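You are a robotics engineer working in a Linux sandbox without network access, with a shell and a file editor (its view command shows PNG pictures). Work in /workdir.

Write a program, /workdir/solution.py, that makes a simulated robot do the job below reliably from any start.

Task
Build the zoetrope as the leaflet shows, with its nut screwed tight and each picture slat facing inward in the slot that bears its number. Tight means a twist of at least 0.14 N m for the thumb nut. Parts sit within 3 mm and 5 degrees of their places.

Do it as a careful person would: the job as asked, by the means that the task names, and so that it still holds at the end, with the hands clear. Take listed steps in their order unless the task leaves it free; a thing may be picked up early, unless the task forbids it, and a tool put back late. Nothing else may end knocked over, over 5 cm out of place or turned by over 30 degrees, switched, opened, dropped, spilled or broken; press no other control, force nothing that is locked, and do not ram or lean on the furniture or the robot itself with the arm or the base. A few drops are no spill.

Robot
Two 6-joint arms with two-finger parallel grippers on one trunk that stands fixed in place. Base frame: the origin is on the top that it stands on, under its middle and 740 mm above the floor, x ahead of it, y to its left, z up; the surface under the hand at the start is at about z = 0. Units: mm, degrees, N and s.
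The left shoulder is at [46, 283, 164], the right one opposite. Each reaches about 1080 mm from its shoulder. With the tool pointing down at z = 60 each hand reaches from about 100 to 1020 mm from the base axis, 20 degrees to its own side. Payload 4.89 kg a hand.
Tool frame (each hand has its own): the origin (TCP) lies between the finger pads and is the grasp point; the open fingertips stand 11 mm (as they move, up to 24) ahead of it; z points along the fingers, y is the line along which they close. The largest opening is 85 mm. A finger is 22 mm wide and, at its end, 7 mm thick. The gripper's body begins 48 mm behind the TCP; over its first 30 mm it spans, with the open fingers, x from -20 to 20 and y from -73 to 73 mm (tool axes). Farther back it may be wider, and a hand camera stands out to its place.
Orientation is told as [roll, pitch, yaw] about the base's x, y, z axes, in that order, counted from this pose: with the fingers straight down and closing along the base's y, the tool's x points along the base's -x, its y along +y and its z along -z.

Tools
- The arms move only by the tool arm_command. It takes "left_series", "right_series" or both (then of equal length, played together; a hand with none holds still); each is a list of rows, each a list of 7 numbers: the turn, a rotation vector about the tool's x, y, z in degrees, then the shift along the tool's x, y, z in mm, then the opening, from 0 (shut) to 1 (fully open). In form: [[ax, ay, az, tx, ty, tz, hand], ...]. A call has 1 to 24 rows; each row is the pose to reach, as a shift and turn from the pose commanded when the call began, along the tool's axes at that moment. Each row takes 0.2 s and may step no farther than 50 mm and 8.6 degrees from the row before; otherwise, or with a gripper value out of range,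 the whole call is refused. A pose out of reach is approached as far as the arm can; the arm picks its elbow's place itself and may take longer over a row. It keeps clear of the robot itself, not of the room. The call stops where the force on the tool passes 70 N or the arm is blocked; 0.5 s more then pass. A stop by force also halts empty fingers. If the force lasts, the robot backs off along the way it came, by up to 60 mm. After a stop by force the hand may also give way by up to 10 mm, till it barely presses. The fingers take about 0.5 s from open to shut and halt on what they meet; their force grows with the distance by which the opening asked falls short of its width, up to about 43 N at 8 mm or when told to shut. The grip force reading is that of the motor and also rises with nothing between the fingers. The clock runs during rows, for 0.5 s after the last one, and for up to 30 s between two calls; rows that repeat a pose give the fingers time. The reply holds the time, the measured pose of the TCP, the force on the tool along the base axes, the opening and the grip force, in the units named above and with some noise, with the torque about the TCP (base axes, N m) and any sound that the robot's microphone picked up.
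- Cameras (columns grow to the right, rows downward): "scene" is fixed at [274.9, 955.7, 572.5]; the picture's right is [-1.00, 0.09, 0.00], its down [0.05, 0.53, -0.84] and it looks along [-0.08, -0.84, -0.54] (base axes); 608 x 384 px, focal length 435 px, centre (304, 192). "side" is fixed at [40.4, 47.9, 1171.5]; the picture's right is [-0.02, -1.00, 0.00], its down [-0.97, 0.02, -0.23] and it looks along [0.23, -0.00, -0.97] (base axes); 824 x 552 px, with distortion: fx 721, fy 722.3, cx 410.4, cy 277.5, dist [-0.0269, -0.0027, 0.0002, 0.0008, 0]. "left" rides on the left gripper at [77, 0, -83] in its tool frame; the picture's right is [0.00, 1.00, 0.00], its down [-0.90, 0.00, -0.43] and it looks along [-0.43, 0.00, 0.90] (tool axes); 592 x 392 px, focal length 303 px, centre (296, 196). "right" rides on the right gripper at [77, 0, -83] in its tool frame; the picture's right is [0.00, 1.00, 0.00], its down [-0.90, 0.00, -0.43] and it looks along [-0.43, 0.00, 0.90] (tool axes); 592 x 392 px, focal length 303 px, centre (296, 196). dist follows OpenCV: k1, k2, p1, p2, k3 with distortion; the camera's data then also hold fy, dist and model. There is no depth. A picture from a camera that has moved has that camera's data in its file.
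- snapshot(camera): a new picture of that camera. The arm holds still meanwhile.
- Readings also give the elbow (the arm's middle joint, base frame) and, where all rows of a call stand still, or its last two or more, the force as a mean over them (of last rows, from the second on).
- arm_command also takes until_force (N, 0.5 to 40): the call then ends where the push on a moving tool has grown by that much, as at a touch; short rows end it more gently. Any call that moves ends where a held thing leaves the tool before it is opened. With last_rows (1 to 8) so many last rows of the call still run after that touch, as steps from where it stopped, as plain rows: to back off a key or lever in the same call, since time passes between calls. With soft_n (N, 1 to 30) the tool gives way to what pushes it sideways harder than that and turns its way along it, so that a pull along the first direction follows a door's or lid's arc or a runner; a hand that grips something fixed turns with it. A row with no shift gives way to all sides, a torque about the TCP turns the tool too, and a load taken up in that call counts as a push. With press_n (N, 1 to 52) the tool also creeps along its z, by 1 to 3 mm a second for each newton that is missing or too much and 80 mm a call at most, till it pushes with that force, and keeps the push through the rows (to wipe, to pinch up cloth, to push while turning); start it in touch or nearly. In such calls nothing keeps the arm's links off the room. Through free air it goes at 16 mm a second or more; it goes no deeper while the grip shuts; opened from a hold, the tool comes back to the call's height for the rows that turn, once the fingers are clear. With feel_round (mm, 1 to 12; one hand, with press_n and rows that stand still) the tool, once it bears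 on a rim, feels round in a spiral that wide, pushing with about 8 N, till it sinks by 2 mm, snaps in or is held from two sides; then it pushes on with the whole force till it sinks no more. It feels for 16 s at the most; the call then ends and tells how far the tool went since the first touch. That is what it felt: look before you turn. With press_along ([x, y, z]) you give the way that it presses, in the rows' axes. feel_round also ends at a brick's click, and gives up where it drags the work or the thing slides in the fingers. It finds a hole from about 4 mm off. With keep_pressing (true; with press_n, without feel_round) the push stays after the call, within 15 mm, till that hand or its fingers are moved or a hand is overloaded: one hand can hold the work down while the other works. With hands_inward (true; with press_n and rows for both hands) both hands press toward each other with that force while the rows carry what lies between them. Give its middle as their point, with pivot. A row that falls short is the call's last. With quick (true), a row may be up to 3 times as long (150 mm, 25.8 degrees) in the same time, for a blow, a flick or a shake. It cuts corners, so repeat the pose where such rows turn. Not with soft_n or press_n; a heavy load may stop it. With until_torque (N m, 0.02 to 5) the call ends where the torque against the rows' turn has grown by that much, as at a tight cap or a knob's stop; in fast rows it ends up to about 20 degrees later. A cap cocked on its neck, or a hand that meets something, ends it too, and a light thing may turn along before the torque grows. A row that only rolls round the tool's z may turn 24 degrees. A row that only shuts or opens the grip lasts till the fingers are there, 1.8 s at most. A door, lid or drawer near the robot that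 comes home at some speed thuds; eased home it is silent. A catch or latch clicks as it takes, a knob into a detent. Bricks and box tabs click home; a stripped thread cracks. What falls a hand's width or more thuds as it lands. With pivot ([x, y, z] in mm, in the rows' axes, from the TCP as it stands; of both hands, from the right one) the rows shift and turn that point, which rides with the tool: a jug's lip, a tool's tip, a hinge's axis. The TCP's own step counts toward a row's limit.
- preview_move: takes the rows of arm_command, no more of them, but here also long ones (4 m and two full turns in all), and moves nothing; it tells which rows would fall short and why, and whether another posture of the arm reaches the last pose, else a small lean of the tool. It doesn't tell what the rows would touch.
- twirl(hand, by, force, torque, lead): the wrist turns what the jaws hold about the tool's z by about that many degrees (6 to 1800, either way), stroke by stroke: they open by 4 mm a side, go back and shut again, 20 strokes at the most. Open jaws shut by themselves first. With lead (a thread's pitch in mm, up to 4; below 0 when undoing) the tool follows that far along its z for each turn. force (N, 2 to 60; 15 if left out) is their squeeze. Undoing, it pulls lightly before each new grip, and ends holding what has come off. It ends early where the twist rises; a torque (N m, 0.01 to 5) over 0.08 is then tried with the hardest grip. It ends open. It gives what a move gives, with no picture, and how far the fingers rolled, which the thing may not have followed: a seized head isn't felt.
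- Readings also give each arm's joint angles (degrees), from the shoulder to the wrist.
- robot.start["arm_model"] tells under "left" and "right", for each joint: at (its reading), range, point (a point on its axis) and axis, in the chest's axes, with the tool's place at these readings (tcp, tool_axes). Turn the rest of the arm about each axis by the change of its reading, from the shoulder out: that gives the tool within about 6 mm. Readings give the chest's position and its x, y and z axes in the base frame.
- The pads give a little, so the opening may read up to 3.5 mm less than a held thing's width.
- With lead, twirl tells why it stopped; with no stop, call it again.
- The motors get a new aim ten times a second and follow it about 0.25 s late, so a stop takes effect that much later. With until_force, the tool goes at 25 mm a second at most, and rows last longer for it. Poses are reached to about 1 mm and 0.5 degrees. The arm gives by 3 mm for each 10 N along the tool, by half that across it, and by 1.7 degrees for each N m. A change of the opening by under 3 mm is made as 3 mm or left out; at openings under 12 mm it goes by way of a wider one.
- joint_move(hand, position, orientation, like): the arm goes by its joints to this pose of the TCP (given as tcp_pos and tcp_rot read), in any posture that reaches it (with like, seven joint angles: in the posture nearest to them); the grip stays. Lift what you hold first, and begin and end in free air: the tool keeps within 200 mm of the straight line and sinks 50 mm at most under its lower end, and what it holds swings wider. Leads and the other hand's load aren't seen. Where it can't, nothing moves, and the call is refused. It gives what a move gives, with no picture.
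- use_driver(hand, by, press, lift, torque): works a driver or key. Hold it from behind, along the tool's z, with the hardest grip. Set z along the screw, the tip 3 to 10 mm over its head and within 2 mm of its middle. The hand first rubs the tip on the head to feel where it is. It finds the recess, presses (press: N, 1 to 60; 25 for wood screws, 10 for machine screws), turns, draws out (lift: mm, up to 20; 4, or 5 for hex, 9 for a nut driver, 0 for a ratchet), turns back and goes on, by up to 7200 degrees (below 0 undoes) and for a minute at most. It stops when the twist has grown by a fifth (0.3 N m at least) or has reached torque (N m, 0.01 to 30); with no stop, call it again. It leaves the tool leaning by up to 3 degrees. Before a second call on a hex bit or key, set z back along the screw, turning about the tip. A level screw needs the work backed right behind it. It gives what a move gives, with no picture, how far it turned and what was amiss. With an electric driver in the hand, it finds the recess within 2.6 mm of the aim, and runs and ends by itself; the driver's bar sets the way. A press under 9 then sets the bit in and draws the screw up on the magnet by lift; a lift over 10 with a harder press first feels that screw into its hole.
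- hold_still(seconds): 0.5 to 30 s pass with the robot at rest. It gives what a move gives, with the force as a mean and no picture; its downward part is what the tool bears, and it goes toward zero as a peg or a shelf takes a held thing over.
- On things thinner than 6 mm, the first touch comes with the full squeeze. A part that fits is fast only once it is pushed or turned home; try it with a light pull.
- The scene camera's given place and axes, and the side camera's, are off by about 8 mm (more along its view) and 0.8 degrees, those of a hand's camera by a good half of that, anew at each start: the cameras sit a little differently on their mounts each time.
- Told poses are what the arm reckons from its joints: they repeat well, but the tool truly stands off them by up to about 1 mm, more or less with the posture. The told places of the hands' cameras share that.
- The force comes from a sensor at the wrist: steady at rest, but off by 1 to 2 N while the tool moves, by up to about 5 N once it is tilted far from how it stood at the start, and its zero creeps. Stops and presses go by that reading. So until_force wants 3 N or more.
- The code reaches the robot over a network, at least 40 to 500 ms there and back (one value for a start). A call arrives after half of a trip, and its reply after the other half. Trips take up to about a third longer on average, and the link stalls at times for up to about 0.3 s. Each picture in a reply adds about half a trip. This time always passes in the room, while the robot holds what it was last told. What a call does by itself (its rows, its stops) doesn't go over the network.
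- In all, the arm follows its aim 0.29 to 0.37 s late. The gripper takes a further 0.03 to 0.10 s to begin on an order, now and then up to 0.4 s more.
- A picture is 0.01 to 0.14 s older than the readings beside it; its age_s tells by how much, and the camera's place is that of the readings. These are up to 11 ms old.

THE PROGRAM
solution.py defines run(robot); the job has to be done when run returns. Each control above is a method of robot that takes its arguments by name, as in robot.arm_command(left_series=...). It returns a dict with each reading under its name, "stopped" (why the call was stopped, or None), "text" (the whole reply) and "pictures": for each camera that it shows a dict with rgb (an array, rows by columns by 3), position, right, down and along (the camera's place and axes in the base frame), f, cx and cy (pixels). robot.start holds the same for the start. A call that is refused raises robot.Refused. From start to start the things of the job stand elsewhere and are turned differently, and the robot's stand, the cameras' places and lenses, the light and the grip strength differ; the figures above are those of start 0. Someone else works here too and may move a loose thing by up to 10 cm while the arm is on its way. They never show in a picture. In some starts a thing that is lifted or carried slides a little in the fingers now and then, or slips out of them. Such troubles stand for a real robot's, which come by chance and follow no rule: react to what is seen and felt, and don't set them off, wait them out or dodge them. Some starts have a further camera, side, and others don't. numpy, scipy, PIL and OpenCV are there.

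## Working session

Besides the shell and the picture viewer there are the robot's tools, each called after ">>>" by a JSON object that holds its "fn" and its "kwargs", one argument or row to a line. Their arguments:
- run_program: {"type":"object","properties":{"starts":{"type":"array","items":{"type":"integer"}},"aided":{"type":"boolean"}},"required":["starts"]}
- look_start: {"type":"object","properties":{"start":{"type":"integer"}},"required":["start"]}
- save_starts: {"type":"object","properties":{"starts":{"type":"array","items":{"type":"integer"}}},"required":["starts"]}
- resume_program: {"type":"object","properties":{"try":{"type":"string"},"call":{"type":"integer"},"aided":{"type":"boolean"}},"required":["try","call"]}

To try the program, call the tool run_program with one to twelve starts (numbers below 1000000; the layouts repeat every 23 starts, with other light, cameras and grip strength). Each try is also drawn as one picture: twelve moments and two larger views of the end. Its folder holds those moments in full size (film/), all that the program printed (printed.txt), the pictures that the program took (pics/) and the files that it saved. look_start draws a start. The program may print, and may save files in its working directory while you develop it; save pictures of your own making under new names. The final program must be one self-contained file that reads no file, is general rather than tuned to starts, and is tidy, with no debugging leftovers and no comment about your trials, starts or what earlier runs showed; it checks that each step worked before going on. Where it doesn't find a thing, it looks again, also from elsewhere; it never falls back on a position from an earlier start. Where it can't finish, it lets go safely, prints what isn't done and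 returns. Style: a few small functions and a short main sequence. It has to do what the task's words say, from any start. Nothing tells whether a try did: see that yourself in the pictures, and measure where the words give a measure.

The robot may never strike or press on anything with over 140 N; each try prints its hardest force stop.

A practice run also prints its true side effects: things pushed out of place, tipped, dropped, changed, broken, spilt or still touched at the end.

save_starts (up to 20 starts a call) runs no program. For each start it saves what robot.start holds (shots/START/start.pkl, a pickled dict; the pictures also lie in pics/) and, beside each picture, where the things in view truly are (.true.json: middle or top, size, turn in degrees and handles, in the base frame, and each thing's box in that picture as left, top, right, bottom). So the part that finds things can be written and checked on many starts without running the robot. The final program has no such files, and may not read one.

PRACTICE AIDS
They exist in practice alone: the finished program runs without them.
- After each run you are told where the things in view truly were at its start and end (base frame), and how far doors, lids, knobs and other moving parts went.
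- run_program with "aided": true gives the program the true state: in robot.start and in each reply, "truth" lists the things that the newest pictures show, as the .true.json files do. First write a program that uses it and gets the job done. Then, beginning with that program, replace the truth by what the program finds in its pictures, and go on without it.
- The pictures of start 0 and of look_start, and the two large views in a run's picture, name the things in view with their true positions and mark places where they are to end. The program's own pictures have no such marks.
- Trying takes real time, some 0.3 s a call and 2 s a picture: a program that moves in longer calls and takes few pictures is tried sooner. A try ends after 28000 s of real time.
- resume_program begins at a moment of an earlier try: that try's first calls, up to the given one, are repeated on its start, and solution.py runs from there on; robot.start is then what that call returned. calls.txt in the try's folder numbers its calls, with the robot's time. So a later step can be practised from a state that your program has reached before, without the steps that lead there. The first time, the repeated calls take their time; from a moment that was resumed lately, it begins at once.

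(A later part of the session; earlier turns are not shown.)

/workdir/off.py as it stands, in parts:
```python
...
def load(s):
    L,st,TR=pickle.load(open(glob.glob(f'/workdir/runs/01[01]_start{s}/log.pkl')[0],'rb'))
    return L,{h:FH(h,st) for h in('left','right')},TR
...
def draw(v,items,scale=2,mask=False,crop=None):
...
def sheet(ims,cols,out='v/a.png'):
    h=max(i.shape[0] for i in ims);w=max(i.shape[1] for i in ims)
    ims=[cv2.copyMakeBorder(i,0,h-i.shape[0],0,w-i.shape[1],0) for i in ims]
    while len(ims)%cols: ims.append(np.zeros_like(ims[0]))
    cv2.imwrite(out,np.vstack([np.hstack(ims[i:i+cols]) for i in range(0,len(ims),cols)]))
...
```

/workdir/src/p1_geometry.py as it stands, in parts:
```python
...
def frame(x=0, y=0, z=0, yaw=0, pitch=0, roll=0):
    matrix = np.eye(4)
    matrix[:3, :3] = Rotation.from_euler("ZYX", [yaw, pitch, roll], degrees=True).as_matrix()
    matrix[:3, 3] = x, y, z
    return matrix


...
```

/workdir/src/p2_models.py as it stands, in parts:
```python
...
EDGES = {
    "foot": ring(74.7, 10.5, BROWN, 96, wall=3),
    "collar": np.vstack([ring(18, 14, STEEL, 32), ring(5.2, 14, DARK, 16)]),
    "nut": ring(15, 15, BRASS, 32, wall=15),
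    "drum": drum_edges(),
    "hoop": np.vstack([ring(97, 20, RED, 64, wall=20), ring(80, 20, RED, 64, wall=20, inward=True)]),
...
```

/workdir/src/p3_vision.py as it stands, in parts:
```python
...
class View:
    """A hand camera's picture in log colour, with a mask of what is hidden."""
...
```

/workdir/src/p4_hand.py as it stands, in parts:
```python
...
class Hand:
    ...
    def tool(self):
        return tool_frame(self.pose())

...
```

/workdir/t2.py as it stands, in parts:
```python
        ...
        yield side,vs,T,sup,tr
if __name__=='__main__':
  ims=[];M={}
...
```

```bash
cd /workdir; cat runs/014_start2/log.txt | cut -c1-230
```

```text
0 #0 STEP finding the parts
4 #3 chose get a view right [420.0 -170.0 380.0 -0.00 25.0 0.00] cost 0 room 189.6
6 #5 spot right rack right <[316.0 -79.7 0.00 0.00 0.00 0.00]> 0.86
6 #5 spot hoop right <[230.0 -284.7 0.00 0.00 0.00 0.00]> 0.79
10 #6 chose get a view left [420.0 300.0 380.0 -0.00 25.0 0.00] cost 0 room 189.6
12 #8 spot left rack left <[292.0 294.5 0.00 0.00 0.00 0.00]> 0.79
12 #8 spot drum left <[270.0 485.5 0.00 0.00 0.00 0.00]> 0.98
12 #8 spot foot left <[360.0 105.5 0.00 0.00 0.00 0.00]> 0.99
12 #8 spot collar left <[202.0 117.5 0.00 0.00 0.00 0.00]> 0.96
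12 #8 spot nut left <[192.0 40.5 0.00 0.00 0.00 0.00]> 1.00
12 #8 chose get a view left [360.0 105.5 150.0 -139.4 0.00 0.00] cost 0 room 53.8
21 #11 measure foot left <[361.1 109.6 0.00 0.00 0.00 0.00]> support 0.82 moved 4.28
21 #11 chose get a view left [361.1 109.6 150.0 -29.4 0.00 0.00] cost 0 room 53.9
26 #13 measure foot left <[355.7 110.6 0.00 0.00 0.00 0.00]> support 0.85 moved 5.54
26 #13 chose get a view left [355.7 110.6 150.0 80.6 0.00 0.00] cost 0 room 53.9
30 #15 measure foot left <[356.7 104.9 0.00 0.00 0.00 0.00]> support 0.85 moved 5.75
30 #15 chose get a view left [404.3 5.75 280.0 25.6 0.00 0.00] cost 0 room 88.5
33 #17 measure foot left <[355.3 108.0 0.00 0.00 0.00 0.00]> support 0.89 moved 3.38
33 #17 chose get a view left [464.7 118.8 280.0 -84.4 0.00 0.00] cost 0 room 81.9
38 #19 measure foot left <[357.5 109.9 0.00 0.00 0.00 0.00]> support 0.82 moved 2.88
38 #19 calibrate left foot <[358.1 108.1 0.00 0.00 0.00 0.00]> <[-2.40 4.64 0.61 0.56 0.25 0.28]> 0.84 [0.09 0.21 0.11 0.24 0.22]
38 #19 chose get a view left [197.0 269.5 165.0 -0.00 0.00 0.00] cost 0 room 53.6
42 #21 chose get a view left [297.0 269.5 165.0 0.00 0.00 0.00] cost 0 room 53.6
44 #23 rack <[316.0 297.8 0.00 -0.10 0.00 0.00]> 0.43
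48 #24 chose get a view right [358.1 108.1 150.0 -61.5 0.00 0.00] cost 0 room 53.8
52 #26 measure foot right <[355.5 106.3 0.00 0.00 0.00 0.00]> support 0.86 moved 3.18
52 #26 chose get a view right [355.5 106.3 150.0 48.5 0.00 0.00] cost 0 room 53.9
57 #28 measure foot right <[361.2 106.3 0.00 0.00 0.00 0.00]> support 0.86 moved 5.72
57 #28 chose get a view right [361.2 106.3 150.0 158.5 0.00 0.00] cost 0 room 53.9
61 #30 measure foot right <[359.1 111.8 0.00 0.00 0.00 0.00]> support 0.80 moved 5.90
61 #30 chose get a view right [466.0 137.4 280.0 103.5 0.00 0.00] cost 0 room 81.0
65 #32 measure foot right <[361.0 108.6 0.00 0.00 0.00 0.00]> support 0.78 moved 3.71
65 #32 chose get a view right [373.6 217.9 280.0 -6.53 0.00 0.00] cost 0 room 109.1
69 #34 measure foot right <[357.2 104.4 0.00 0.00 0.00 0.00]> support 0.89 moved 5.69
69 #34 calibrate right foot <[358.2 108.3 0.00 0.00 0.00 0.00]> <[3.82 -1.77 -2.08 -0.10 -0.06 -0.49]> 0.84 [0.12 0.06 0.06 0.25 0.14]
69 #34 chose get a view right [221.0 -54.7 165.0 0.00 0.00 0.00] cost 0 room 53.6
73 #36 chose get a view right [321.0 -54.7 165.0 -0.00 0.00 0.00] cost 0 room 53.6
75 #38 rack <[315.5 -78.1 0.00 -0.17 0.00 0.00]> 0.51
75 #38 STEP the collar
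78 #39 chose take the collar left [202.0 117.5 24.5 -45.0 0.00 0.00] cost 0.17 room 27.8
78 #39 chose get a view left [202.0 117.5 114.5 -45.0 0.00 0.00] cost 0 room 80.4
83 #41 measure collar left <[205.4 119.4 0.00 0.00 0.00 0.00]> support 0.62 moved 3.91
88 #44 feel left [-0.11 0.28 -0.60 0.20 0.10 0.20] [-0.70 -0.40 1.10] None
89 #45 closed collar 36.0 21.1 <[0.21 0.50 -0.10 0.00 0.00 -0.00]>
89 #45 chose put the collar on left [358.1 108.3 73.8 -45.0 0.00 0.00] cost 0.81 room 74.1
92 #47 truth-in-hand collar [0.29 0.15 0.80] tilt 0 0.22
92 #47 measure foot left <[358.1 108.3 0.00 0.00 0.00 0.00]> support 0.67 moved 0.07
92 #47 grip collar <[-0.11 0.00 23.8 135.0 0.00 180.0]> seen <[-0.56 0.02 23.8 135.0 0.00 180.0]> 0.50 free <[1.16 -0.06 21.9 135.0 1.29 179.5]>
97 #49 feel left [0.48 -0.74 4.40 0.10 -0.10 0.20] [-0.80 -0.10 1.20] stopped in row 7 (left hand): the force on the tool changed by as much as was asked; the commanded pose now lies on the row's line, as far along as the tool got
97 #49 lower collar [0 0] short 0.40
100 #51 STEP the drum
100 #51 chose get a view left [358.1 108.3 150.0 -44.9 0.00 0.00] cost 0 room 36.2
102 #53 measure foot left <[358.1 108.2 0.00 0.00 0.00 0.00]> support 0.88 moved 0.06
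102 #53 preview left hand would fall short: row 3, 4 (row 3: the arm would meet the robot's body; short by 107.0 mm and 51.0 degrees; no clear posture reaches the last pose from here; it does with the tool turned by 
102 #53 unreachable left [[265.9 489.6 33.0 135.0 35.0 0.00]]
102 #53 preview left hand would fall short: row 3, 4 (row 3: the arm would meet the robot's body; short by 52.0 mm and 117.0 degrees; no clear posture reaches the last pose from here; it does with the tool turned by 
102 #53 unreachable left [[264.9 488.4 33.0 150.0 35.0 0.00]]
102 #53 chose take the drum left [275.6 484.0 33.0 -15.0 35.0 0.00] cost 5.22 room 17.7
102 #53 chose get a view left [275.6 484.0 123.0 -15.0 35.0 0.00] cost 0 room 17.7
106 #55 measure drum left <[275.6 487.2 0.00 -14.1 0.00 0.00]> support 0.82 moved 5.86
106 #55 chose take the drum left [281.3 485.8 33.0 -14.1 35.0 0.00] cost 5.17 room 17.3
106 #55 chose get a view left [281.3 485.8 123.0 -14.1 35.0 0.00] cost 0 room 17.3
108 #57 measure drum left <[275.7 487.4 0.00 -14.0 0.00 0.00]> support 0.79 moved 0.22
113 #60 feel left [-0.15 -0.20 -0.10 -0.36 0.00 -0.20] [0.60 -0.40 0.10] None
115 #61 closed drum 28.0 20.6 <[0.08 -0.02 0.06 0.08 0.10 0.04]>
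115 #61 chose put the drum on left [363.8 106.7 96.9 -15.0 35.0 -0.00] cost 0.59 room 49.1
118 #63 truth-in-hand drum [0.99 -0.01 0.58] tilt 0 0.00
118 #63 grip drum <[-14.0 0.00 30.3 180.0 35.0 180.0]> seen <[-12.7 -0.08 28.7 179.6 35.0 179.9]> 0.91 free <[-12.7 -0.08 28.8 179.6 35.0 179.9]>
122 #65 feel left [0.39 -0.35 28.8 0.07 -0.05 0.28] [0.00 -0.40 -3.00] stopped in row 4 (left hand): the force on the tool changed by as much as was asked; the commanded pose now lies on the row's line, as far along as the tool go
125 #66 feel left [0.40 0.00 4.36 -0.40 0.40 -0.50] [1.50 0.10 -3.30] stopped in row 3 (left hand): the force on the tool changed by as much as was asked; the commanded pose now lies on the row's line, as far along as the tool got
125 #66 lower drum [0 0] short 0.36
128 #68 STEP cameras
128 #68 chose get a view left [358.1 108.2 180.0 -139.2 0.00 0.00] cost 0 room 61.8
133 #70 measure drum left <[357.4 107.7 64.0 -15.0 0.00 0.00]> support 0.73 moved 0.92
133 #70 chose get a view left [357.4 107.7 180.0 -29.2 0.00 0.00] cost 0 room 61.6
137 #72 measure drum left <[358.6 107.7 64.0 -15.0 0.00 0.00]> support 0.70 moved 1.21
137 #72 chose get a view left [358.6 107.7 180.0 80.8 0.00 0.00] cost 0 room 61.6
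142 #74 measure drum left <[358.0 108.6 64.0 -15.0 0.00 0.00]> support 0.76 moved 1.07
142 #74 chose get a view left [405.9 9.59 310.0 25.8 0.00 0.00] cost 0 room 108.6
145 #76 measure drum left <[357.9 108.9 64.0 -15.0 0.00 0.00]> support 0.92 moved 0.34
145 #76 chose get a view left [467.4 120.1 310.0 -84.2 0.00 0.00] cost 0 room 105.7
150 #78 measure drum left <[357.3 107.6 64.0 -15.0 0.00 0.00]> support 0.93 moved 1.49
150 #78 calibrate left drum <[357.9 108.1 64.0 -15.1 0.00 0.00]> <[-2.25 3.42 2.09 0.58 0.21 0.20]> 0.91 [0.05 0.05 0.05 0.10 0.13]
154 #79 chose get a view right [357.9 108.1 180.0 -61.5 0.00 0.00] cost 0 room 78.1
158 #81 measure drum right <[358.5 107.7 64.0 -15.1 0.00 0.00]> support 0.71 moved 0.70
158 #81 chose get a view right [358.5 107.7 180.0 48.5 0.00 0.00] cost 0 room 77.9
162 #83 measure drum right <[358.7 108.9 64.0 -15.1 0.00 0.00]> support 0.78 moved 1.27
162 #83 chose get a view right [358.7 108.9 180.0 158.5 0.00 0.00] cost 0 room 77.9
166 #85 measure drum right <[357.5 108.2 64.0 -15.1 0.00 0.00]> support 0.91 moved 1.40
166 #85 chose get a view right [464.4 133.8 310.0 103.5 0.00 0.00] cost 0 room 97.6
170 #87 measure drum right <[357.1 108.6 64.0 -15.1 0.00 0.00]> support 0.96 moved 0.52
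170 #87 chose get a view right [369.6 217.9 310.0 -6.52 0.00 0.00] cost 0 room 109.2
174 #89 measure drum right <[357.7 107.5 64.0 -15.1 0.00 0.00]> support 0.97 moved 1.23
174 #89 calibrate right drum <[358.1 108.2 64.0 -14.9 0.00 0.00]> <[3.22 -3.06 -0.87 -0.28 0.07 -0.62]> 0.97 [0.19 0.23 0.11 0.31 0.27]
174 #89 STEP the nut
174 #89 chose take the nut right [192.0 40.5 24.5 60.0 0.00 0.00] cost 0.09 room 23.9
174 #89 chose get a view right [192.0 40.5 114.5 60.0 0.00 0.00] cost 0 room 41.7
179 #91 measure nut right <[195.1 46.2 0.00 0.00 0.00 0.00]> support 0.53 moved 6.51
184 #94 feel right [0.08 0.19 0.10 -0.10 -0.10 0.00] [0.00 -0.60 0.50] None
186 #95 closed nut 29.2 20.9 <[-0.14 -0.04 -0.10 0.00 0.00 0.00]>
186 #95 chose put the nut on right [358.1 108.3 122.5 60.0 0.00 0.00] cost 0.59 room 103.8
188 #97 measure drum right <[357.7 107.9 64.0 -14.9 0.00 0.00]> support 0.93 moved 0.52
188 #97 grip nut <[0.11 -0.00 24.5 -120.0 0.00 -180.0]> seen <[-2.36 0.11 24.5 -120.0 0.00 -180.0]> 0.82 free <[-1.78 0.11 23.9 -120.0 -0.61 179.2]>
192 #99 feel right [0.23 -0.01 5.30 -0.10 -0.10 0.00] [0.30 -0.10 1.20] stopped in row 3 (right hand): the force on the tool changed by as much as was asked; the commanded pose now lies on the row's line, as far along as the tool 
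192 #99 lower nut [0 0] short 1.30
212 #100 reply twirl [fingers rolled: 160.0 strokes: 2 stopped: the grip shut on nothing]
212 #100 twirl [357.0 105.4 123.5 79.9 0.30 0.00] the grip shut on nothing
215 #102 STEP slat 10
219 #103 chose take the slat left [316.0 329.8 92.0 -90.1 0.00 0.00] cost 6.57 room 29.8
219 #103 chose get a view left [306.0 329.8 150.0 -0.10 0.00 0.00] cost 0 room 26.3
222 #105 measure 10 left <[314.5 329.6 5.00 -0.10 0.00 0.00]> support 0.77 moved 1.56
230 #108 feel left [0.93 -0.08 -0.10 0.20 0.10 0.10] [-0.40 -0.40 0.70] None
231 #109 closed 10 4.00 16.8 <[0.00 0.20 -0.10 -0.40 -0.10 -0.10]>
236 #112 truth-in-hand!! 10 [0.71 -0.03 2.40] tilt 0 0.32
236 #112 measure drum left <[357.6 107.8 64.0 -15.0 0.00 0.00]> support 0.87 moved 0.16
236 #112 drum6 <[357.5 107.9 64.3 -15.0 -0.08 0.30]> slot shift <[0.03 0.16 0.75 0.04 -0.30 -0.08]>
240 #114 feel left [0.74 -0.28 3.70 -0.05 -0.30 0.20] [-0.30 0.10 2.00] stopped in row 4 (left hand): the force on the tool changed by as much as was asked; the commanded pose now lies on the row's line, as far along as the tool g
240 #114 lower 10 [0 0] short -0.30
243 #116 STEP slat 11
246 #117 chose take the slat right [220.4 -109.9 92.0 89.8 0.00 0.00] cost 3.79 room 11.8
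246 #117 chose get a view right [210.4 -109.8 150.0 -0.17 0.00 0.00] cost 0 room 26.3
250 #119 measure 11 right <[220.1 -110.0 5.00 -0.17 0.00 0.00]> support 0.75 moved 0.29
257 #122 feel right [0.15 0.03 0.10 -0.03 -0.10 -0.30] [0.50 0.00 0.40] None
259 #123 closed 11 4.00 16.7 <[-0.10 -0.10 0.10 -0.00 0.00 0.10]>
264 #126 truth-in-hand 11 [-0.01 0.00 0.10] tilt 0 0.30
264 #126 measure drum right <[358.1 107.8 64.0 -14.9 0.00 0.00]> support 0.92 moved 0.48
264 #126 drum6 <[358.0 107.8 63.8 -14.9 -0.10 0.02]> slot shift <[-0.10 0.07 -0.14 0.01 -0.06 -0.07]>
267 #128 feel right [0.15 0.52 1.40 -0.16 0.00 0.30] [1.40 0.10 4.10] None
267 #128 lower 11 [0 0] short -2.60
270 #130 STEP slat 12
276 #131 chose take the slat left [411.0 329.6 92.0 89.9 0.00 0.00] cost 5.59 room 14.0
276 #131 chose get a view left [401.0 329.6 150.0 -0.10 0.00 0.00] cost 0 room 26.3
279 #133 measure 12 left <[409.8 329.6 5.00 -0.10 0.00 0.00]> support 0.77 moved 1.20
286 #136 feel left [0.37 -0.64 0.30 0.00 0.00 0.10] [-0.40 0.10 0.80] None
288 #137 closed 12 4.00 17.5 <[-0.10 -0.30 0.00 0.00 -0.10 -0.20]>
292 #140 truth-in-hand 12 [-0.29 -0.46 0.71] tilt 0 0.20
292 #140 measure drum left <[357.8 108.2 64.0 -15.2 0.00 0.00]> support 0.84 moved 0.44
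292 #140 drum6 <[357.8 108.2 64.0 -15.3 -0.21 0.19]> slot shift <[-0.09 -0.07 0.38 -0.04 -0.28 0.06]>
296 #142 feel left [0.12 0.05 1.20 0.12 0.20 0.00] [-0.30 -0.20 3.60] None
296 #142 lower 12 [0 0] short -2.80
299 #144 STEP slat 1
303 #145 chose take the slat right [315.6 -46.1 92.0 89.8 0.00 0.00] cost 3.36 room 13.8
303 #145 chose get a view right [305.6 -46.1 150.0 -0.17 0.00 0.00] cost 0 room 26.3
307 #147 measure 1 right <[314.7 -45.9 5.00 -0.17 0.00 0.00]> support 0.72 moved 0.89
314 #150 feel right [0.07 -0.23 0.20 -0.13 0.30 -0.10] [0.30 -0.10 0.50] None
316 #151 closed 1 4.00 17.7 <[0.00 -0.10 -0.10 -0.00 0.00 0.00]>
320 #154 truth-in-hand 1 [0.30 0.31 0.20] tilt 0 0.30
320 #154 measure drum right <[357.9 108.4 64.0 -15.5 0.00 0.00]> support 0.92 moved 0.23
320 #154 drum6 <[357.9 108.4 64.2 -15.5 -0.15 0.05]> slot shift <[0.01 -0.11 0.42 -0.03 -0.15 0.05]>
324 #156 feel right [0.04 0.17 1.70 -0.22 0.20 0.20] [0.70 -0.80 3.20] None
324 #156 lower 1 [0 0] short -2.30
327 #158 STEP slat 2
331 #159 chose take the slat left [220.9 265.9 92.0 -90.1 0.00 0.00] cost 5.41 room 13.4
331 #159 chose get a view left [210.9 266.0 150.0 -0.10 0.00 0.00] cost 0 room 26.3
335 #161 measure 2 left <[219.6 265.6 5.00 -0.10 0.00 0.00]> support 0.77 moved 1.32
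342 #164 feel left [-0.02 -0.03 -0.10 0.10 0.30 0.10] [-0.90 0.10 0.40] None
344 #165 closed 2 4.00 17.0 <[-0.00 -0.10 0.10 0.00 0.00 -0.00]>
348 #168 truth-in-hand 2 [0.07 0.22 0.10] tilt 0 0.14
348 #168 measure drum left <[358.1 108.8 64.0 -15.8 0.00 0.00]> support 0.75 moved 0.45
348 #168 drum6 <[358.1 108.8 63.9 -15.8 -0.27 0.03]> slot shift <[-0.09 -0.06 0.26 -0.00 -0.22 0.16]>
352 #170 feel left [-0.34 -0.08 1.10 -0.35 0.10 0.00] [-0.60 -1.50 2.50] None
352 #170 lower 2 [0 0] short -2.90
355 #172 STEP slat 3
355 #172 chose take the slat left [410.9 265.6 92.0 -90.1 0.00 0.00] cost 10.4 room 10.4
355 #172 chose get a view left [400.9 265.6 150.0 -0.10 0.00 0.00] cost 0 room 25.1
361 #174 measure 3 left <[409.5 265.9 5.00 -0.10 0.00 0.00]> support 0.77 moved 1.45
368 #177 feel left [0.22 -0.28 -0.40 -0.10 0.00 0.10] [-0.40 0.00 1.00] None
370 #178 closed 3 4.00 17.3 <[-0.00 0.00 -0.00 0.00 0.00 -0.00]>
375 #181 truth-in-hand 3 [0.60 0.60 -0.20] tilt 0 0.28
375 #181 measure drum left <[358.2 108.9 64.0 -15.9 0.00 0.00]> support 0.81 moved 0.14
375 #181 drum6 <[358.1 109.0 63.8 -15.9 -0.17 0.02]> slot shift <[-0.12 -0.15 -0.13 -0.03 -0.06 0.15]>
379 #183 feel left [0.17 -0.15 1.40 -0.24 -0.10 0.10] [-0.80 0.20 3.70] None
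379 #183 lower 3 [0 0] short -2.60
382 #185 STEP slat 4
388 #187 chose take the slat right [220.6 -45.9 92.0 89.8 0.00 0.00] cost 2.75 room 13.7
388 #187 chose get a view right [210.6 -45.8 150.0 -0.17 0.00 0.00] cost 0 room 26.3
393 #189 measure 4 right <[219.7 -46.2 5.00 -0.17 0.00 0.00]> support 0.73 moved 0.99
400 #192 feel right [0.24 0.14 0.10 0.17 0.10 -0.20] [-0.10 -0.50 0.10] None
402 #193 closed 4 4.00 17.2 <[0.00 0.00 0.00 0.00 0.00 0.00]>
407 #196 truth-in-hand 4 [-0.76 -0.05 0.60] tilt 0 0.22
407 #196 measure drum right <[358.1 108.9 64.0 -15.6 0.00 0.00]> support 0.92 moved 0.09
407 #196 drum6 <[358.2 109.0 63.9 -15.7 -0.23 0.04]> slot shift <[-0.07 -0.11 -0.18 -0.04 0.04 0.23]>
411 #198 feel right [0.46 -0.09 1.50 -0.35 -0.10 -0.10] [-0.50 -0.80 3.90] None
411 #198 lower 4 [0 0] short -2.50
414 #200 STEP slat 5
418 #201 chose take the slat left [315.9 265.8 92.0 89.9 0.00 0.00] cost 6.39 room 13.6
418 #201 chose get a view left [305.9 265.8 150.0 -0.10 0.00 0.00] cost 0 room 26.3
421 #203 measure 5 left <[314.7 265.7 5.00 -0.10 0.00 0.00]> support 0.77 moved 1.22
429 #206 feel left [0.21 0.31 -0.50 0.00 0.10 -0.10] [-0.30 -0.50 0.80] None
430 #207 closed 5 4.00 17.3 <[0.00 0.00 -0.00 -0.00 0.00 -0.00]>
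437 #210 truth-in-hand 5 [-0.30 0.71 0.60] tilt 0 0.00
437 #210 measure drum left <[358.7 108.7 64.0 -15.3 0.00 0.00]> support 0.88 moved 0.60
437 #210 drum6 <[358.7 108.7 63.9 -15.3 -0.09 0.09]> slot shift <[0.02 0.01 -0.26 0.00 0.13 0.04]>
441 #212 feel left [-0.37 -0.23 1.20 0.19 0.10 0.10] [-0.30 -0.10 5.00] None
441 #212 lower 5 [0 0] short -2.80
444 #214 STEP slat 6
447 #215 chose take the slat right [410.6 -46.4 92.0 89.8 0.00 0.00] cost 11.9 room 9.31
447 #215 chose get a view right [400.6 -46.4 150.0 -0.17 0.00 0.00] cost 0 room 23.9
451 #217 measure 6 right <[410.0 -46.2 5.00 -0.17 0.00 0.00]> support 0.75 moved 0.61
458 #220 feel right [0.38 0.57 0.80 0.07 -0.10 0.00] [0.40 -0.60 0.70] None
460 #221 closed 6 4.00 16.9 <[-0.90 -0.10 -0.01 -0.00 -0.50 0.10]>
468 #225 truth-in-hand 6 [0.63 -0.08 -0.40] tilt 0 0.22
468 #225 measure drum right <[358.7 108.6 64.0 -14.2 0.00 0.00]> support 0.92 moved 0.07
468 #225 drum6 <[358.6 108.7 64.4 -14.2 -0.15 -0.05]> slot shift <[0.15 -0.12 0.26 0.00 0.10 0.12]>
472 #227 feel right [-0.45 0.28 1.70 -0.11 0.10 0.20] [-0.40 -1.20 2.50] None
472 #227 lower 6 [0 0] short -2.30
475 #229 STEP slat 7
479 #230 preview left hand would fall short: row 3, 4 (row 3: the arm would meet the robot's body; short by 78.0 mm and 0.0 degrees; another posture of the arm reaches the last pose)
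479 #230 unreachable left [[221.0 329.9 92.0 89.9 0.00 0.00] [275.1 129.8 157.0 -104.2 0.00 0.00]]
479 #230 preview left hand would fall short: row 3, 4 (row 3: the arm would meet the robot's body; short by 78.0 mm and 0.0 degrees; another posture of the arm reaches the last pose)
479 #230 unreachable left [[221.0 329.9 92.0 -90.1 0.00 0.00] [275.1 129.8 157.0 75.8 0.00 0.00]]
479 #230 chose take the slat left [221.0 327.3 91.8 -90.1 10.0 0.00] cost 15.8 room 15.6
479 #230 preview left hand would fall short: row 2 (row 2: the arm would meet the robot's body; short by 7.0 mm and 0.0 degrees; no clear posture reaches the last pose from here; it does with the tool turned by [0.0, 
479 #230 unreachable left [[211.0 330.0 150.0 -0.10 0.00 0.00]]
479 #230 chose get a view left [211.0 295.0 150.0 -0.10 0.00 0.00] cost 5 room 26.3
484 #232 measure 7 left <[219.9 329.4 5.00 -0.10 0.00 0.00]> support 0.68 moved 1.23
491 #235 feel left [-0.40 -0.15 -0.77 -0.10 0.20 0.00] [-0.50 0.30 0.50] None
493 #236 closed 7 4.00 17.5 <[-0.00 -0.10 -0.00 0.10 0.00 -0.02]>
501 #240 truth-in-hand 7 [0.07 -0.41 0.72] tilt 0 0.20
501 #240 measure drum left <[358.5 107.9 64.0 -14.0 0.00 0.00]> support 0.84 moved 0.75
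501 #240 drum6 <[358.5 107.9 64.1 -14.0 0.16 0.07]> slot shift <[-0.04 0.08 0.30 0.02 -0.16 -0.07]>
505 #242 feel left [0.06 -0.01 1.49 0.13 0.10 -0.10] [-2.10 -0.10 4.10] None
505 #242 lower 7 [0 0] short -2.51
508 #244 STEP slat 8
512 #245 chose take the slat right [315.4 -110.1 92.0 -90.2 0.00 0.00] cost 8.15 room 13.5
512 #245 chose get a view right [305.4 -110.1 150.0 -0.17 0.00 0.00] cost 0 room 26.3
516 #247 measure 8 right <[314.7 -110.0 5.00 -0.17 0.00 0.00]> support 0.75 moved 0.65
523 #250 feel right [-0.15 0.10 0.20 0.07 0.00 0.10] [0.40 -0.90 0.50] None
525 #251 closed 8 4.00 16.8 <[-0.00 -0.20 0.00 0.00 -0.10 -0.20]>
531 #254 truth-in-hand 8 [0.19 -0.01 0.20] tilt 0 0.22
531 #254 measure drum right <[358.4 108.3 64.0 -13.2 0.00 0.00]> support 0.82 moved 0.41
531 #254 drum6 <[358.4 108.3 64.1 -13.2 0.04 0.12]> slot shift <[0.00 0.15 0.25 0.04 -0.10 -0.08]>
535 #256 feel right [0.05 0.58 1.80 0.21 -0.20 -0.10] [-0.40 -0.60 4.20] None
535 #256 lower 8 [0 0] short -2.20
538 #258 STEP slat 9
538 #258 chose take the slat right [410.4 -110.4 92.0 89.8 0.00 0.00] cost 4.28 room 12.1
538 #258 chose get a view right [400.4 -110.4 150.0 -0.17 0.00 0.00] cost 0 room 26.3
541 #260 measure 9 right <[409.8 -109.9 5.00 -0.17 0.00 0.00]> support 0.76 moved 0.76
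549 #263 feel right [-0.12 -0.37 -0.30 -0.13 -0.10 0.00] [0.60 -0.70 0.40] None
551 #264 closed 9 4.00 17.4 <[0.10 0.10 -0.10 0.10 -0.50 -0.00]>
557 #267 truth-in-hand 9 [0.09 -0.48 0.10] tilt 0 0.28
557 #267 measure drum right <[358.6 108.0 64.0 -13.2 0.00 0.00]> support 0.82 moved 0.40
557 #267 drum6 <[358.6 108.0 64.0 -13.2 -0.20 -0.02]> slot shift <[0.04 0.20 -0.21 0.08 0.12 -0.16]>
560 #269 feel right [0.20 0.43 1.50 0.04 0.10 0.20] [-0.20 0.30 3.90] None
560 #269 lower 9 [0 0] short -2.50
563 #271 STEP the hoop
563 #271 preview right hand would fall short: row 4 (row 4: the arm would meet the robot's body; short by 6.0 mm and 0.0 degrees; no clear posture reaches the last pose from here; it does with the tool turned by [-13.
563 #271 unreachable right [[185.8 -208.1 25.5 30.0 0.00 0.00]]
563 #271 preview right hand would fall short: row 3, 4 (row 3: joint 6 at its end (1 is at the shoulder); short by 76.0 mm and 163.0 degrees; another posture of the arm reaches the last pose)
563 #271 unreachable right [[207.1 -199.2 25.5 15.0 0.00 0.00]]
563 #271 preview right hand would fall short: row 3 (row 3: the arm would meet the robot's body; short by 26.0 mm and 0.0 degrees; no clear posture reaches the last pose from here; it does with the tool turned by [-15
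563 #271 unreachable right [[167.4 -222.1 25.5 45.0 0.00 0.00]]
563 #271 preview right hand would fall short: row 3, 4 (row 3: joint 6 at its end (1 is at the shoulder); short by 70.0 mm and 150.0 degrees; another posture of the arm reaches the last pose)
563 #271 unreachable right [[230.0 -196.2 25.5 0.00 0.00 0.00]]
563 #271 preview right hand would fall short: row 3 (row 3: the arm would meet the robot's body; short by 50.0 mm and 0.0 degrees; no clear posture reaches the last pose from here; it does with the tool turned by [-8.
563 #271 unreachable right [[153.4 -240.4 25.5 60.0 0.00 0.00]]
563 #271 preview right hand would fall short: row 3, 4 (row 3: joint 6 at its end (1 is at the shoulder); short by 66.0 mm and 138.0 degrees; another posture of the arm reaches the last pose)
563 #271 unreachable right [[252.9 -199.2 25.5 -15.0 0.00 0.00]]
563 #271 preview right hand would fall short: row 3, 4 (row 3: joint 6 at its end (1 is at the shoulder); short by 122.0 mm and 190.0 degrees; another posture of the arm reaches the last pose)
563 #271 unreachable right [[252.9 -370.2 25.5 15.0 0.00 0.00]]
563 #271 preview right hand would fall short: row 4 (row 4: the arm would meet the robot's body; short by 31.0 mm and 0.0 degrees; no clear posture reaches the last pose from here; it does with the tool turned by [-13
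563 #271 unreachable right [[274.2 -361.3 25.5 30.0 0.00 0.00]]
563 #271 preview right hand would fall short: row 3, 4 (row 3: joint 6 at its end (1 is at the shoulder); short by 62.0 mm and 126.0 degrees; another posture of the arm reaches the last pose)
563 #271 unreachable right [[274.2 -208.1 25.5 -30.0 0.00 0.00]]
563 #271 preview right hand would fall short: row 3 (row 3: the arm would meet the robot's body; short by 10.0 mm and 0.0 degrees; no clear posture reaches the last pose from here; it does with the tool turned by [-11
563 #271 unreachable right [[292.6 -347.3 25.5 45.0 0.00 0.00]]
563 #271 preview right hand would fall short: row 3, 4, 5 (row 3: joint 6 at its end (1 is at the shoulder); short by 58.0 mm and 162.0 degrees; another posture of the arm reaches the last pose)
563 #271 unreachable right [[292.6 -222.1 25.5 -45.0 0.00 0.00]]
563 #271 chose take the hoop right [306.6 -329.0 25.5 60.0 0.00 0.00] cost 4.57 room 98.0
563 #271 chose get a view right [306.6 -329.0 115.5 60.0 0.00 0.00] cost 0 room 72.7
572 #273 measure hoop right <[232.5 -279.2 0.00 0.00 0.00 0.00]> support 0.39 moved 6.08
572 #273 chose get a view right [420.0 -170.0 380.0 -0.00 25.0 0.00] cost 0 room 179.2
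577 #275 spot hoop right <[230.0 -280.9 0.00 0.00 0.00 0.00]> 0.83
577 #275 chose get a view right [306.6 -325.1 115.5 60.0 0.00 0.00] cost 0 room 73.4
582 #277 measure hoop right <[232.3 -279.4 0.00 0.00 0.00 0.00]> support 0.38 moved 2.67
582 #277 chose get a view right [420.0 -170.0 380.0 -0.00 25.0 0.00] cost 0 room 179.2
587 #279 spot hoop right <[230.0 -280.9 0.00 0.00 0.00 0.00]> 0.84
587 #279 chose get a view right [306.6 -325.1 115.5 60.0 0.00 0.00] cost 0 room 73.4
592 #281 measure hoop right <[232.8 -279.4 0.00 0.00 0.00 0.00]> support 0.37 moved 3.13
592 #281 chose get a view right [420.0 -170.0 380.0 -0.00 25.0 0.00] cost 0 room 179.2
597 #283 spot hoop right <[230.0 -280.6 0.00 0.00 0.00 0.00]> 0.85
599 #284 END cpu 11.9
```

```bash
cd /workdir; tail -n 14 runs/014_start0/log.txt | cut -c1-230; echo; tail -n 22 runs/014_start3/log.txt | cut -c1-230
```

```text
56 #26 measure foot right <[299.3 34.5 0.00 0.00 0.00 0.00]> support 0.89 moved 6.50
56 #26 chose get a view right [299.3 34.5 150.0 48.0 0.00 0.00] cost 0 room 53.9
61 #28 measure foot right <[289.3 32.7 0.00 0.00 0.00 0.00]> support 0.91 moved 10.2
61 #28 chose get a view right [289.3 32.7 150.0 158.0 0.00 0.00] cost 0 room 53.9
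66 #30 measure foot right <[293.9 23.8 0.00 0.00 0.00 0.00]> support 0.88 moved 10.0
66 #30 chose get a view right [401.1 48.6 280.0 103.0 0.00 0.00] cost 0 room 126.6
70 #32 measure foot right <[288.3 26.8 0.00 0.00 0.00 0.00]> support 0.95 moved 6.35
70 #32 chose get a view right [301.6 136.0 280.0 -6.97 0.00 0.00] cost 0 room 131.9
74 #34 measure foot right <[295.1 36.3 0.00 0.00 0.00 0.00]> support 0.92 moved 11.8
74 #34 calibrate right foot <[294.7 30.0 0.00 0.00 0.00 0.00]> <[-4.21 -0.68 7.01 0.10 -0.44 0.19]> 0.90 [0.16 0.17 0.11 0.12 0.10]
74 #34 chose get a view right [173.0 -97.2 165.0 0.00 0.00 0.00] cost 0 room 53.6
78 #36 chose get a view right [273.0 -97.2 165.0 -0.00 0.00 0.00] cost 0 room 53.6
81 #38 rack <[265.8 -128.3 0.00 -0.15 0.00 0.00]> 0.53
84 #39 END cpu 4.90

52 #23 rack <[315.5 298.2 0.00 0.00 0.00 0.00]> 0.51
56 #24 chose get a view right [322.5 112.7 150.0 -58.6 0.00 0.00] cost 0 room 53.8
61 #26 measure foot right <[320.7 117.9 0.00 0.00 0.00 0.00]> support 0.95 moved 5.46
61 #26 chose get a view right [320.7 117.9 150.0 51.4 0.00 0.00] cost 0 room 53.9
66 #28 measure foot right <[317.4 108.9 0.00 0.00 0.00 0.00]> support 0.94 moved 9.54
66 #28 chose get a view right [317.4 108.9 150.0 161.4 0.00 0.00] cost 0 room 53.8
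71 #30 measure foot right <[327.0 108.8 0.00 0.00 0.00 0.00]> support 0.92 moved 9.63
71 #30 chose get a view right [432.6 139.9 280.0 106.4 0.00 0.00] cost 0 room 102.2
76 #32 measure foot right <[322.8 105.9 0.00 0.00 0.00 0.00]> support 0.93 moved 5.15
76 #32 chose get a view right [329.7 215.7 280.0 -3.58 0.00 0.00] cost 0 room 102.9
81 #34 measure foot right <[316.1 113.6 0.00 0.00 0.00 0.00]> support 0.97 moved 10.2
81 #34 calibrate right foot <[322.3 112.2 0.00 0.00 0.00 0.00]> <[-2.94 0.93 8.19 0.17 0.26 -0.31]> 0.94 [0.06 0.10 0.05 0.07 0.06]
81 #34 chose get a view right [221.0 -49.2 165.0 0.00 0.00 0.00] cost 0 room 53.6
85 #36 chose get a view right [321.0 -49.2 165.0 0.00 0.00 0.00] cost 0 room 53.6
89 #38 rack <[315.7 -78.2 0.00 -0.04 0.00 0.00]> 0.61
89 #38 STEP the collar
93 #39 chose take the collar left [193.0 180.8 24.5 -60.0 0.00 0.00] cost 1.78 room 23.6
93 #39 chose get a view left [193.0 180.8 114.5 -60.0 0.00 0.00] cost 0 room 39.3
98 #41 measure collar left <[192.0 177.1 0.00 0.00 0.00 0.00]> support 0.88 moved 3.79
104 #44 feel left [-0.01 0.66 0.20 0.40 -0.10 -0.10] [0.00 0.70 1.00] None
106 #45 closed collar 0.00 31.9 <[0.04 0.14 -0.10 -0.00 0.00 -0.00]>
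111 #46 END cpu 5.08
```

View /workdir/runs/014_start2/film.png

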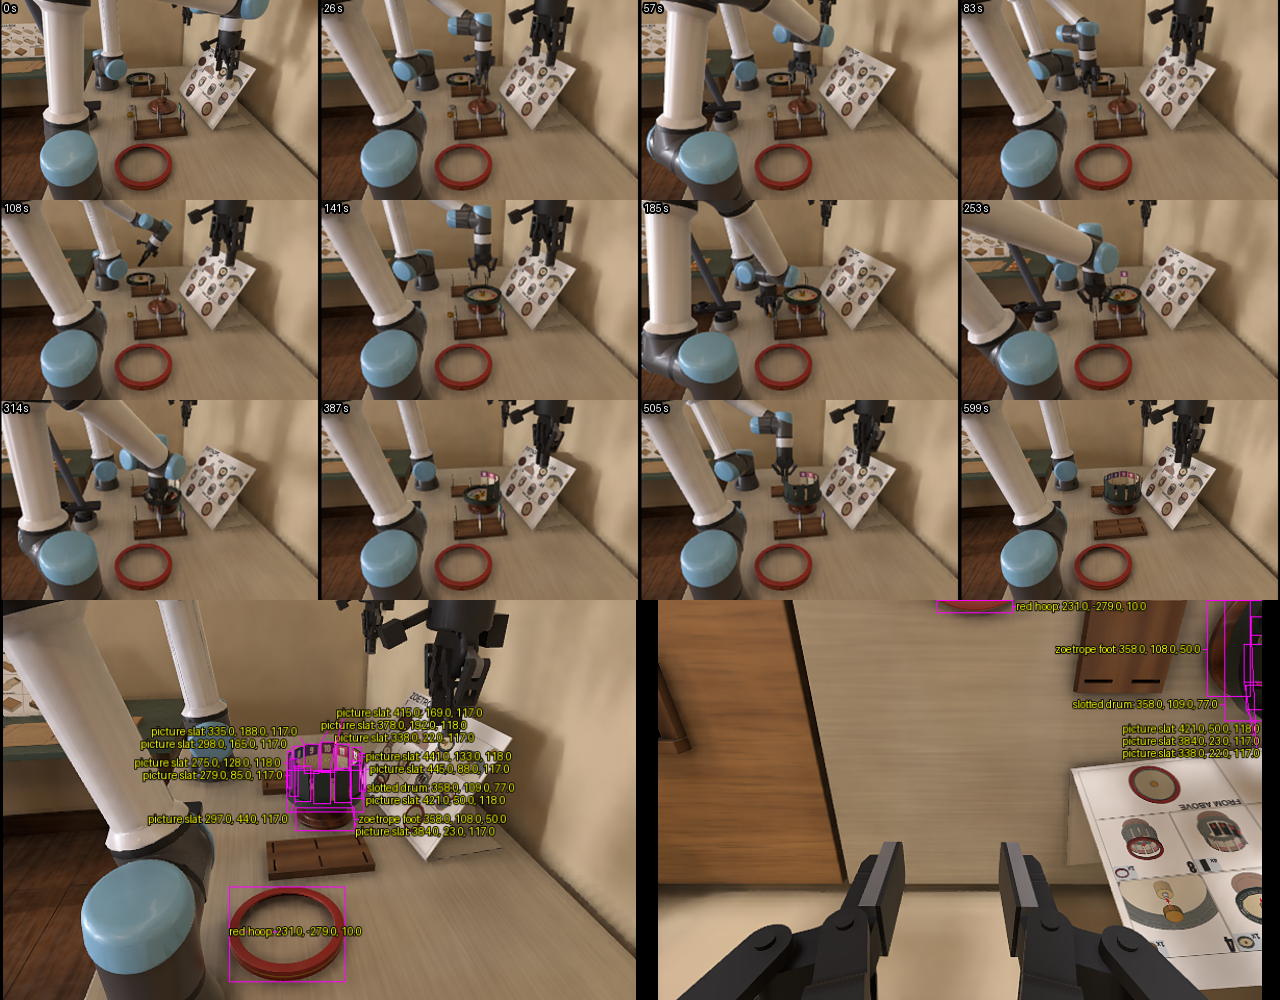

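```bash
cd /workdir; cat > pv.py <<'E'
from off import *
class PH:
    def __init__(s,side,p):
        s.side=side;s.mount,s.load,s.grip,s.camera_bias=p['hands'][side][:4];s.state=p['state'];s.calibrated=True;s.sign=1 if side=='left' else -1
    def read(s,k): return s.state[s.side+'_'+k]
def pics(run): 
    return {p['call']:p for p in pickle.load(open(glob.glob(f'/workdir/runs/{run}/pics.pkl')[0],'rb'))}
def pview(p,screens=()):
    pic=dict(p['pic'],rgb=cv2.imdecode(p['pic']['rgb'],1));v=View(PH(p['side'],p),pic,screens);v.rgb=pic['rgb'];v.p=p;v.things=p['things']
    v.truth={t['name'].split()[-1]:t for t in p.get('truth') or []};return v
if __name__=='__main__':
    P=pics(sys.argv[1]);cs=[int(c) for c in sys.argv[2:]] or list(P)
    ims=[]
    for c in cs:
        im=draw(pview(P[c]),[],1);cv2.putText(im,str(c),(5,20),0,.7,(0,255,255),2);ims.append(im)
    sheet(ims,min(len(ims),2 if len(ims)<5 else 3))
E
export OMP_NUM_THREADS=1; python3 - <<'E'
from pv import *
P=pics('014_start2');P0=pics('014_start0')
ims=[]
v=pview(P[91]);ims.append(draw(v,[(EDGES['nut'],frame(195.1,46.2))],5,crop=([195,46,10],200)))
v=pview(P[97]);T=v.tool@v.hand.grip;ims.append(draw(v,[(EDGES['nut'],T)],4,crop=(T[:3,3],200)))
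v=pview(P[105+7]);ims.append(draw(v,[],3,crop=([358,108,80],200)))
v=pview(P[41]);ims.append(draw(v,[(EDGES['collar'],frame(205.4,119.4))],4,crop=([205,119,10],200)))
v=pview(P[47]);T=v.tool@v.hand.grip;ims.append(draw(v,[(EDGES['collar'],T)],3,crop=(T[:3,3],200)))
v=pview(P[119]);ims.append(draw(v,[],1)[:,:400])
sheet(ims,3)
ims=[]
v=pview(P[273]);ims.append(draw(v,[(EDGES['hoop'],frame(231,-279))],2))
v=pview(P0[36]);ims.append(draw(v,[],1,True));v=pview(P0[38]);ims[-1]=np.hstack([ims[-1],draw(v,[],1,True)])
sheet(ims,1,'v/b.png')
E
```

```text
(no output)
```

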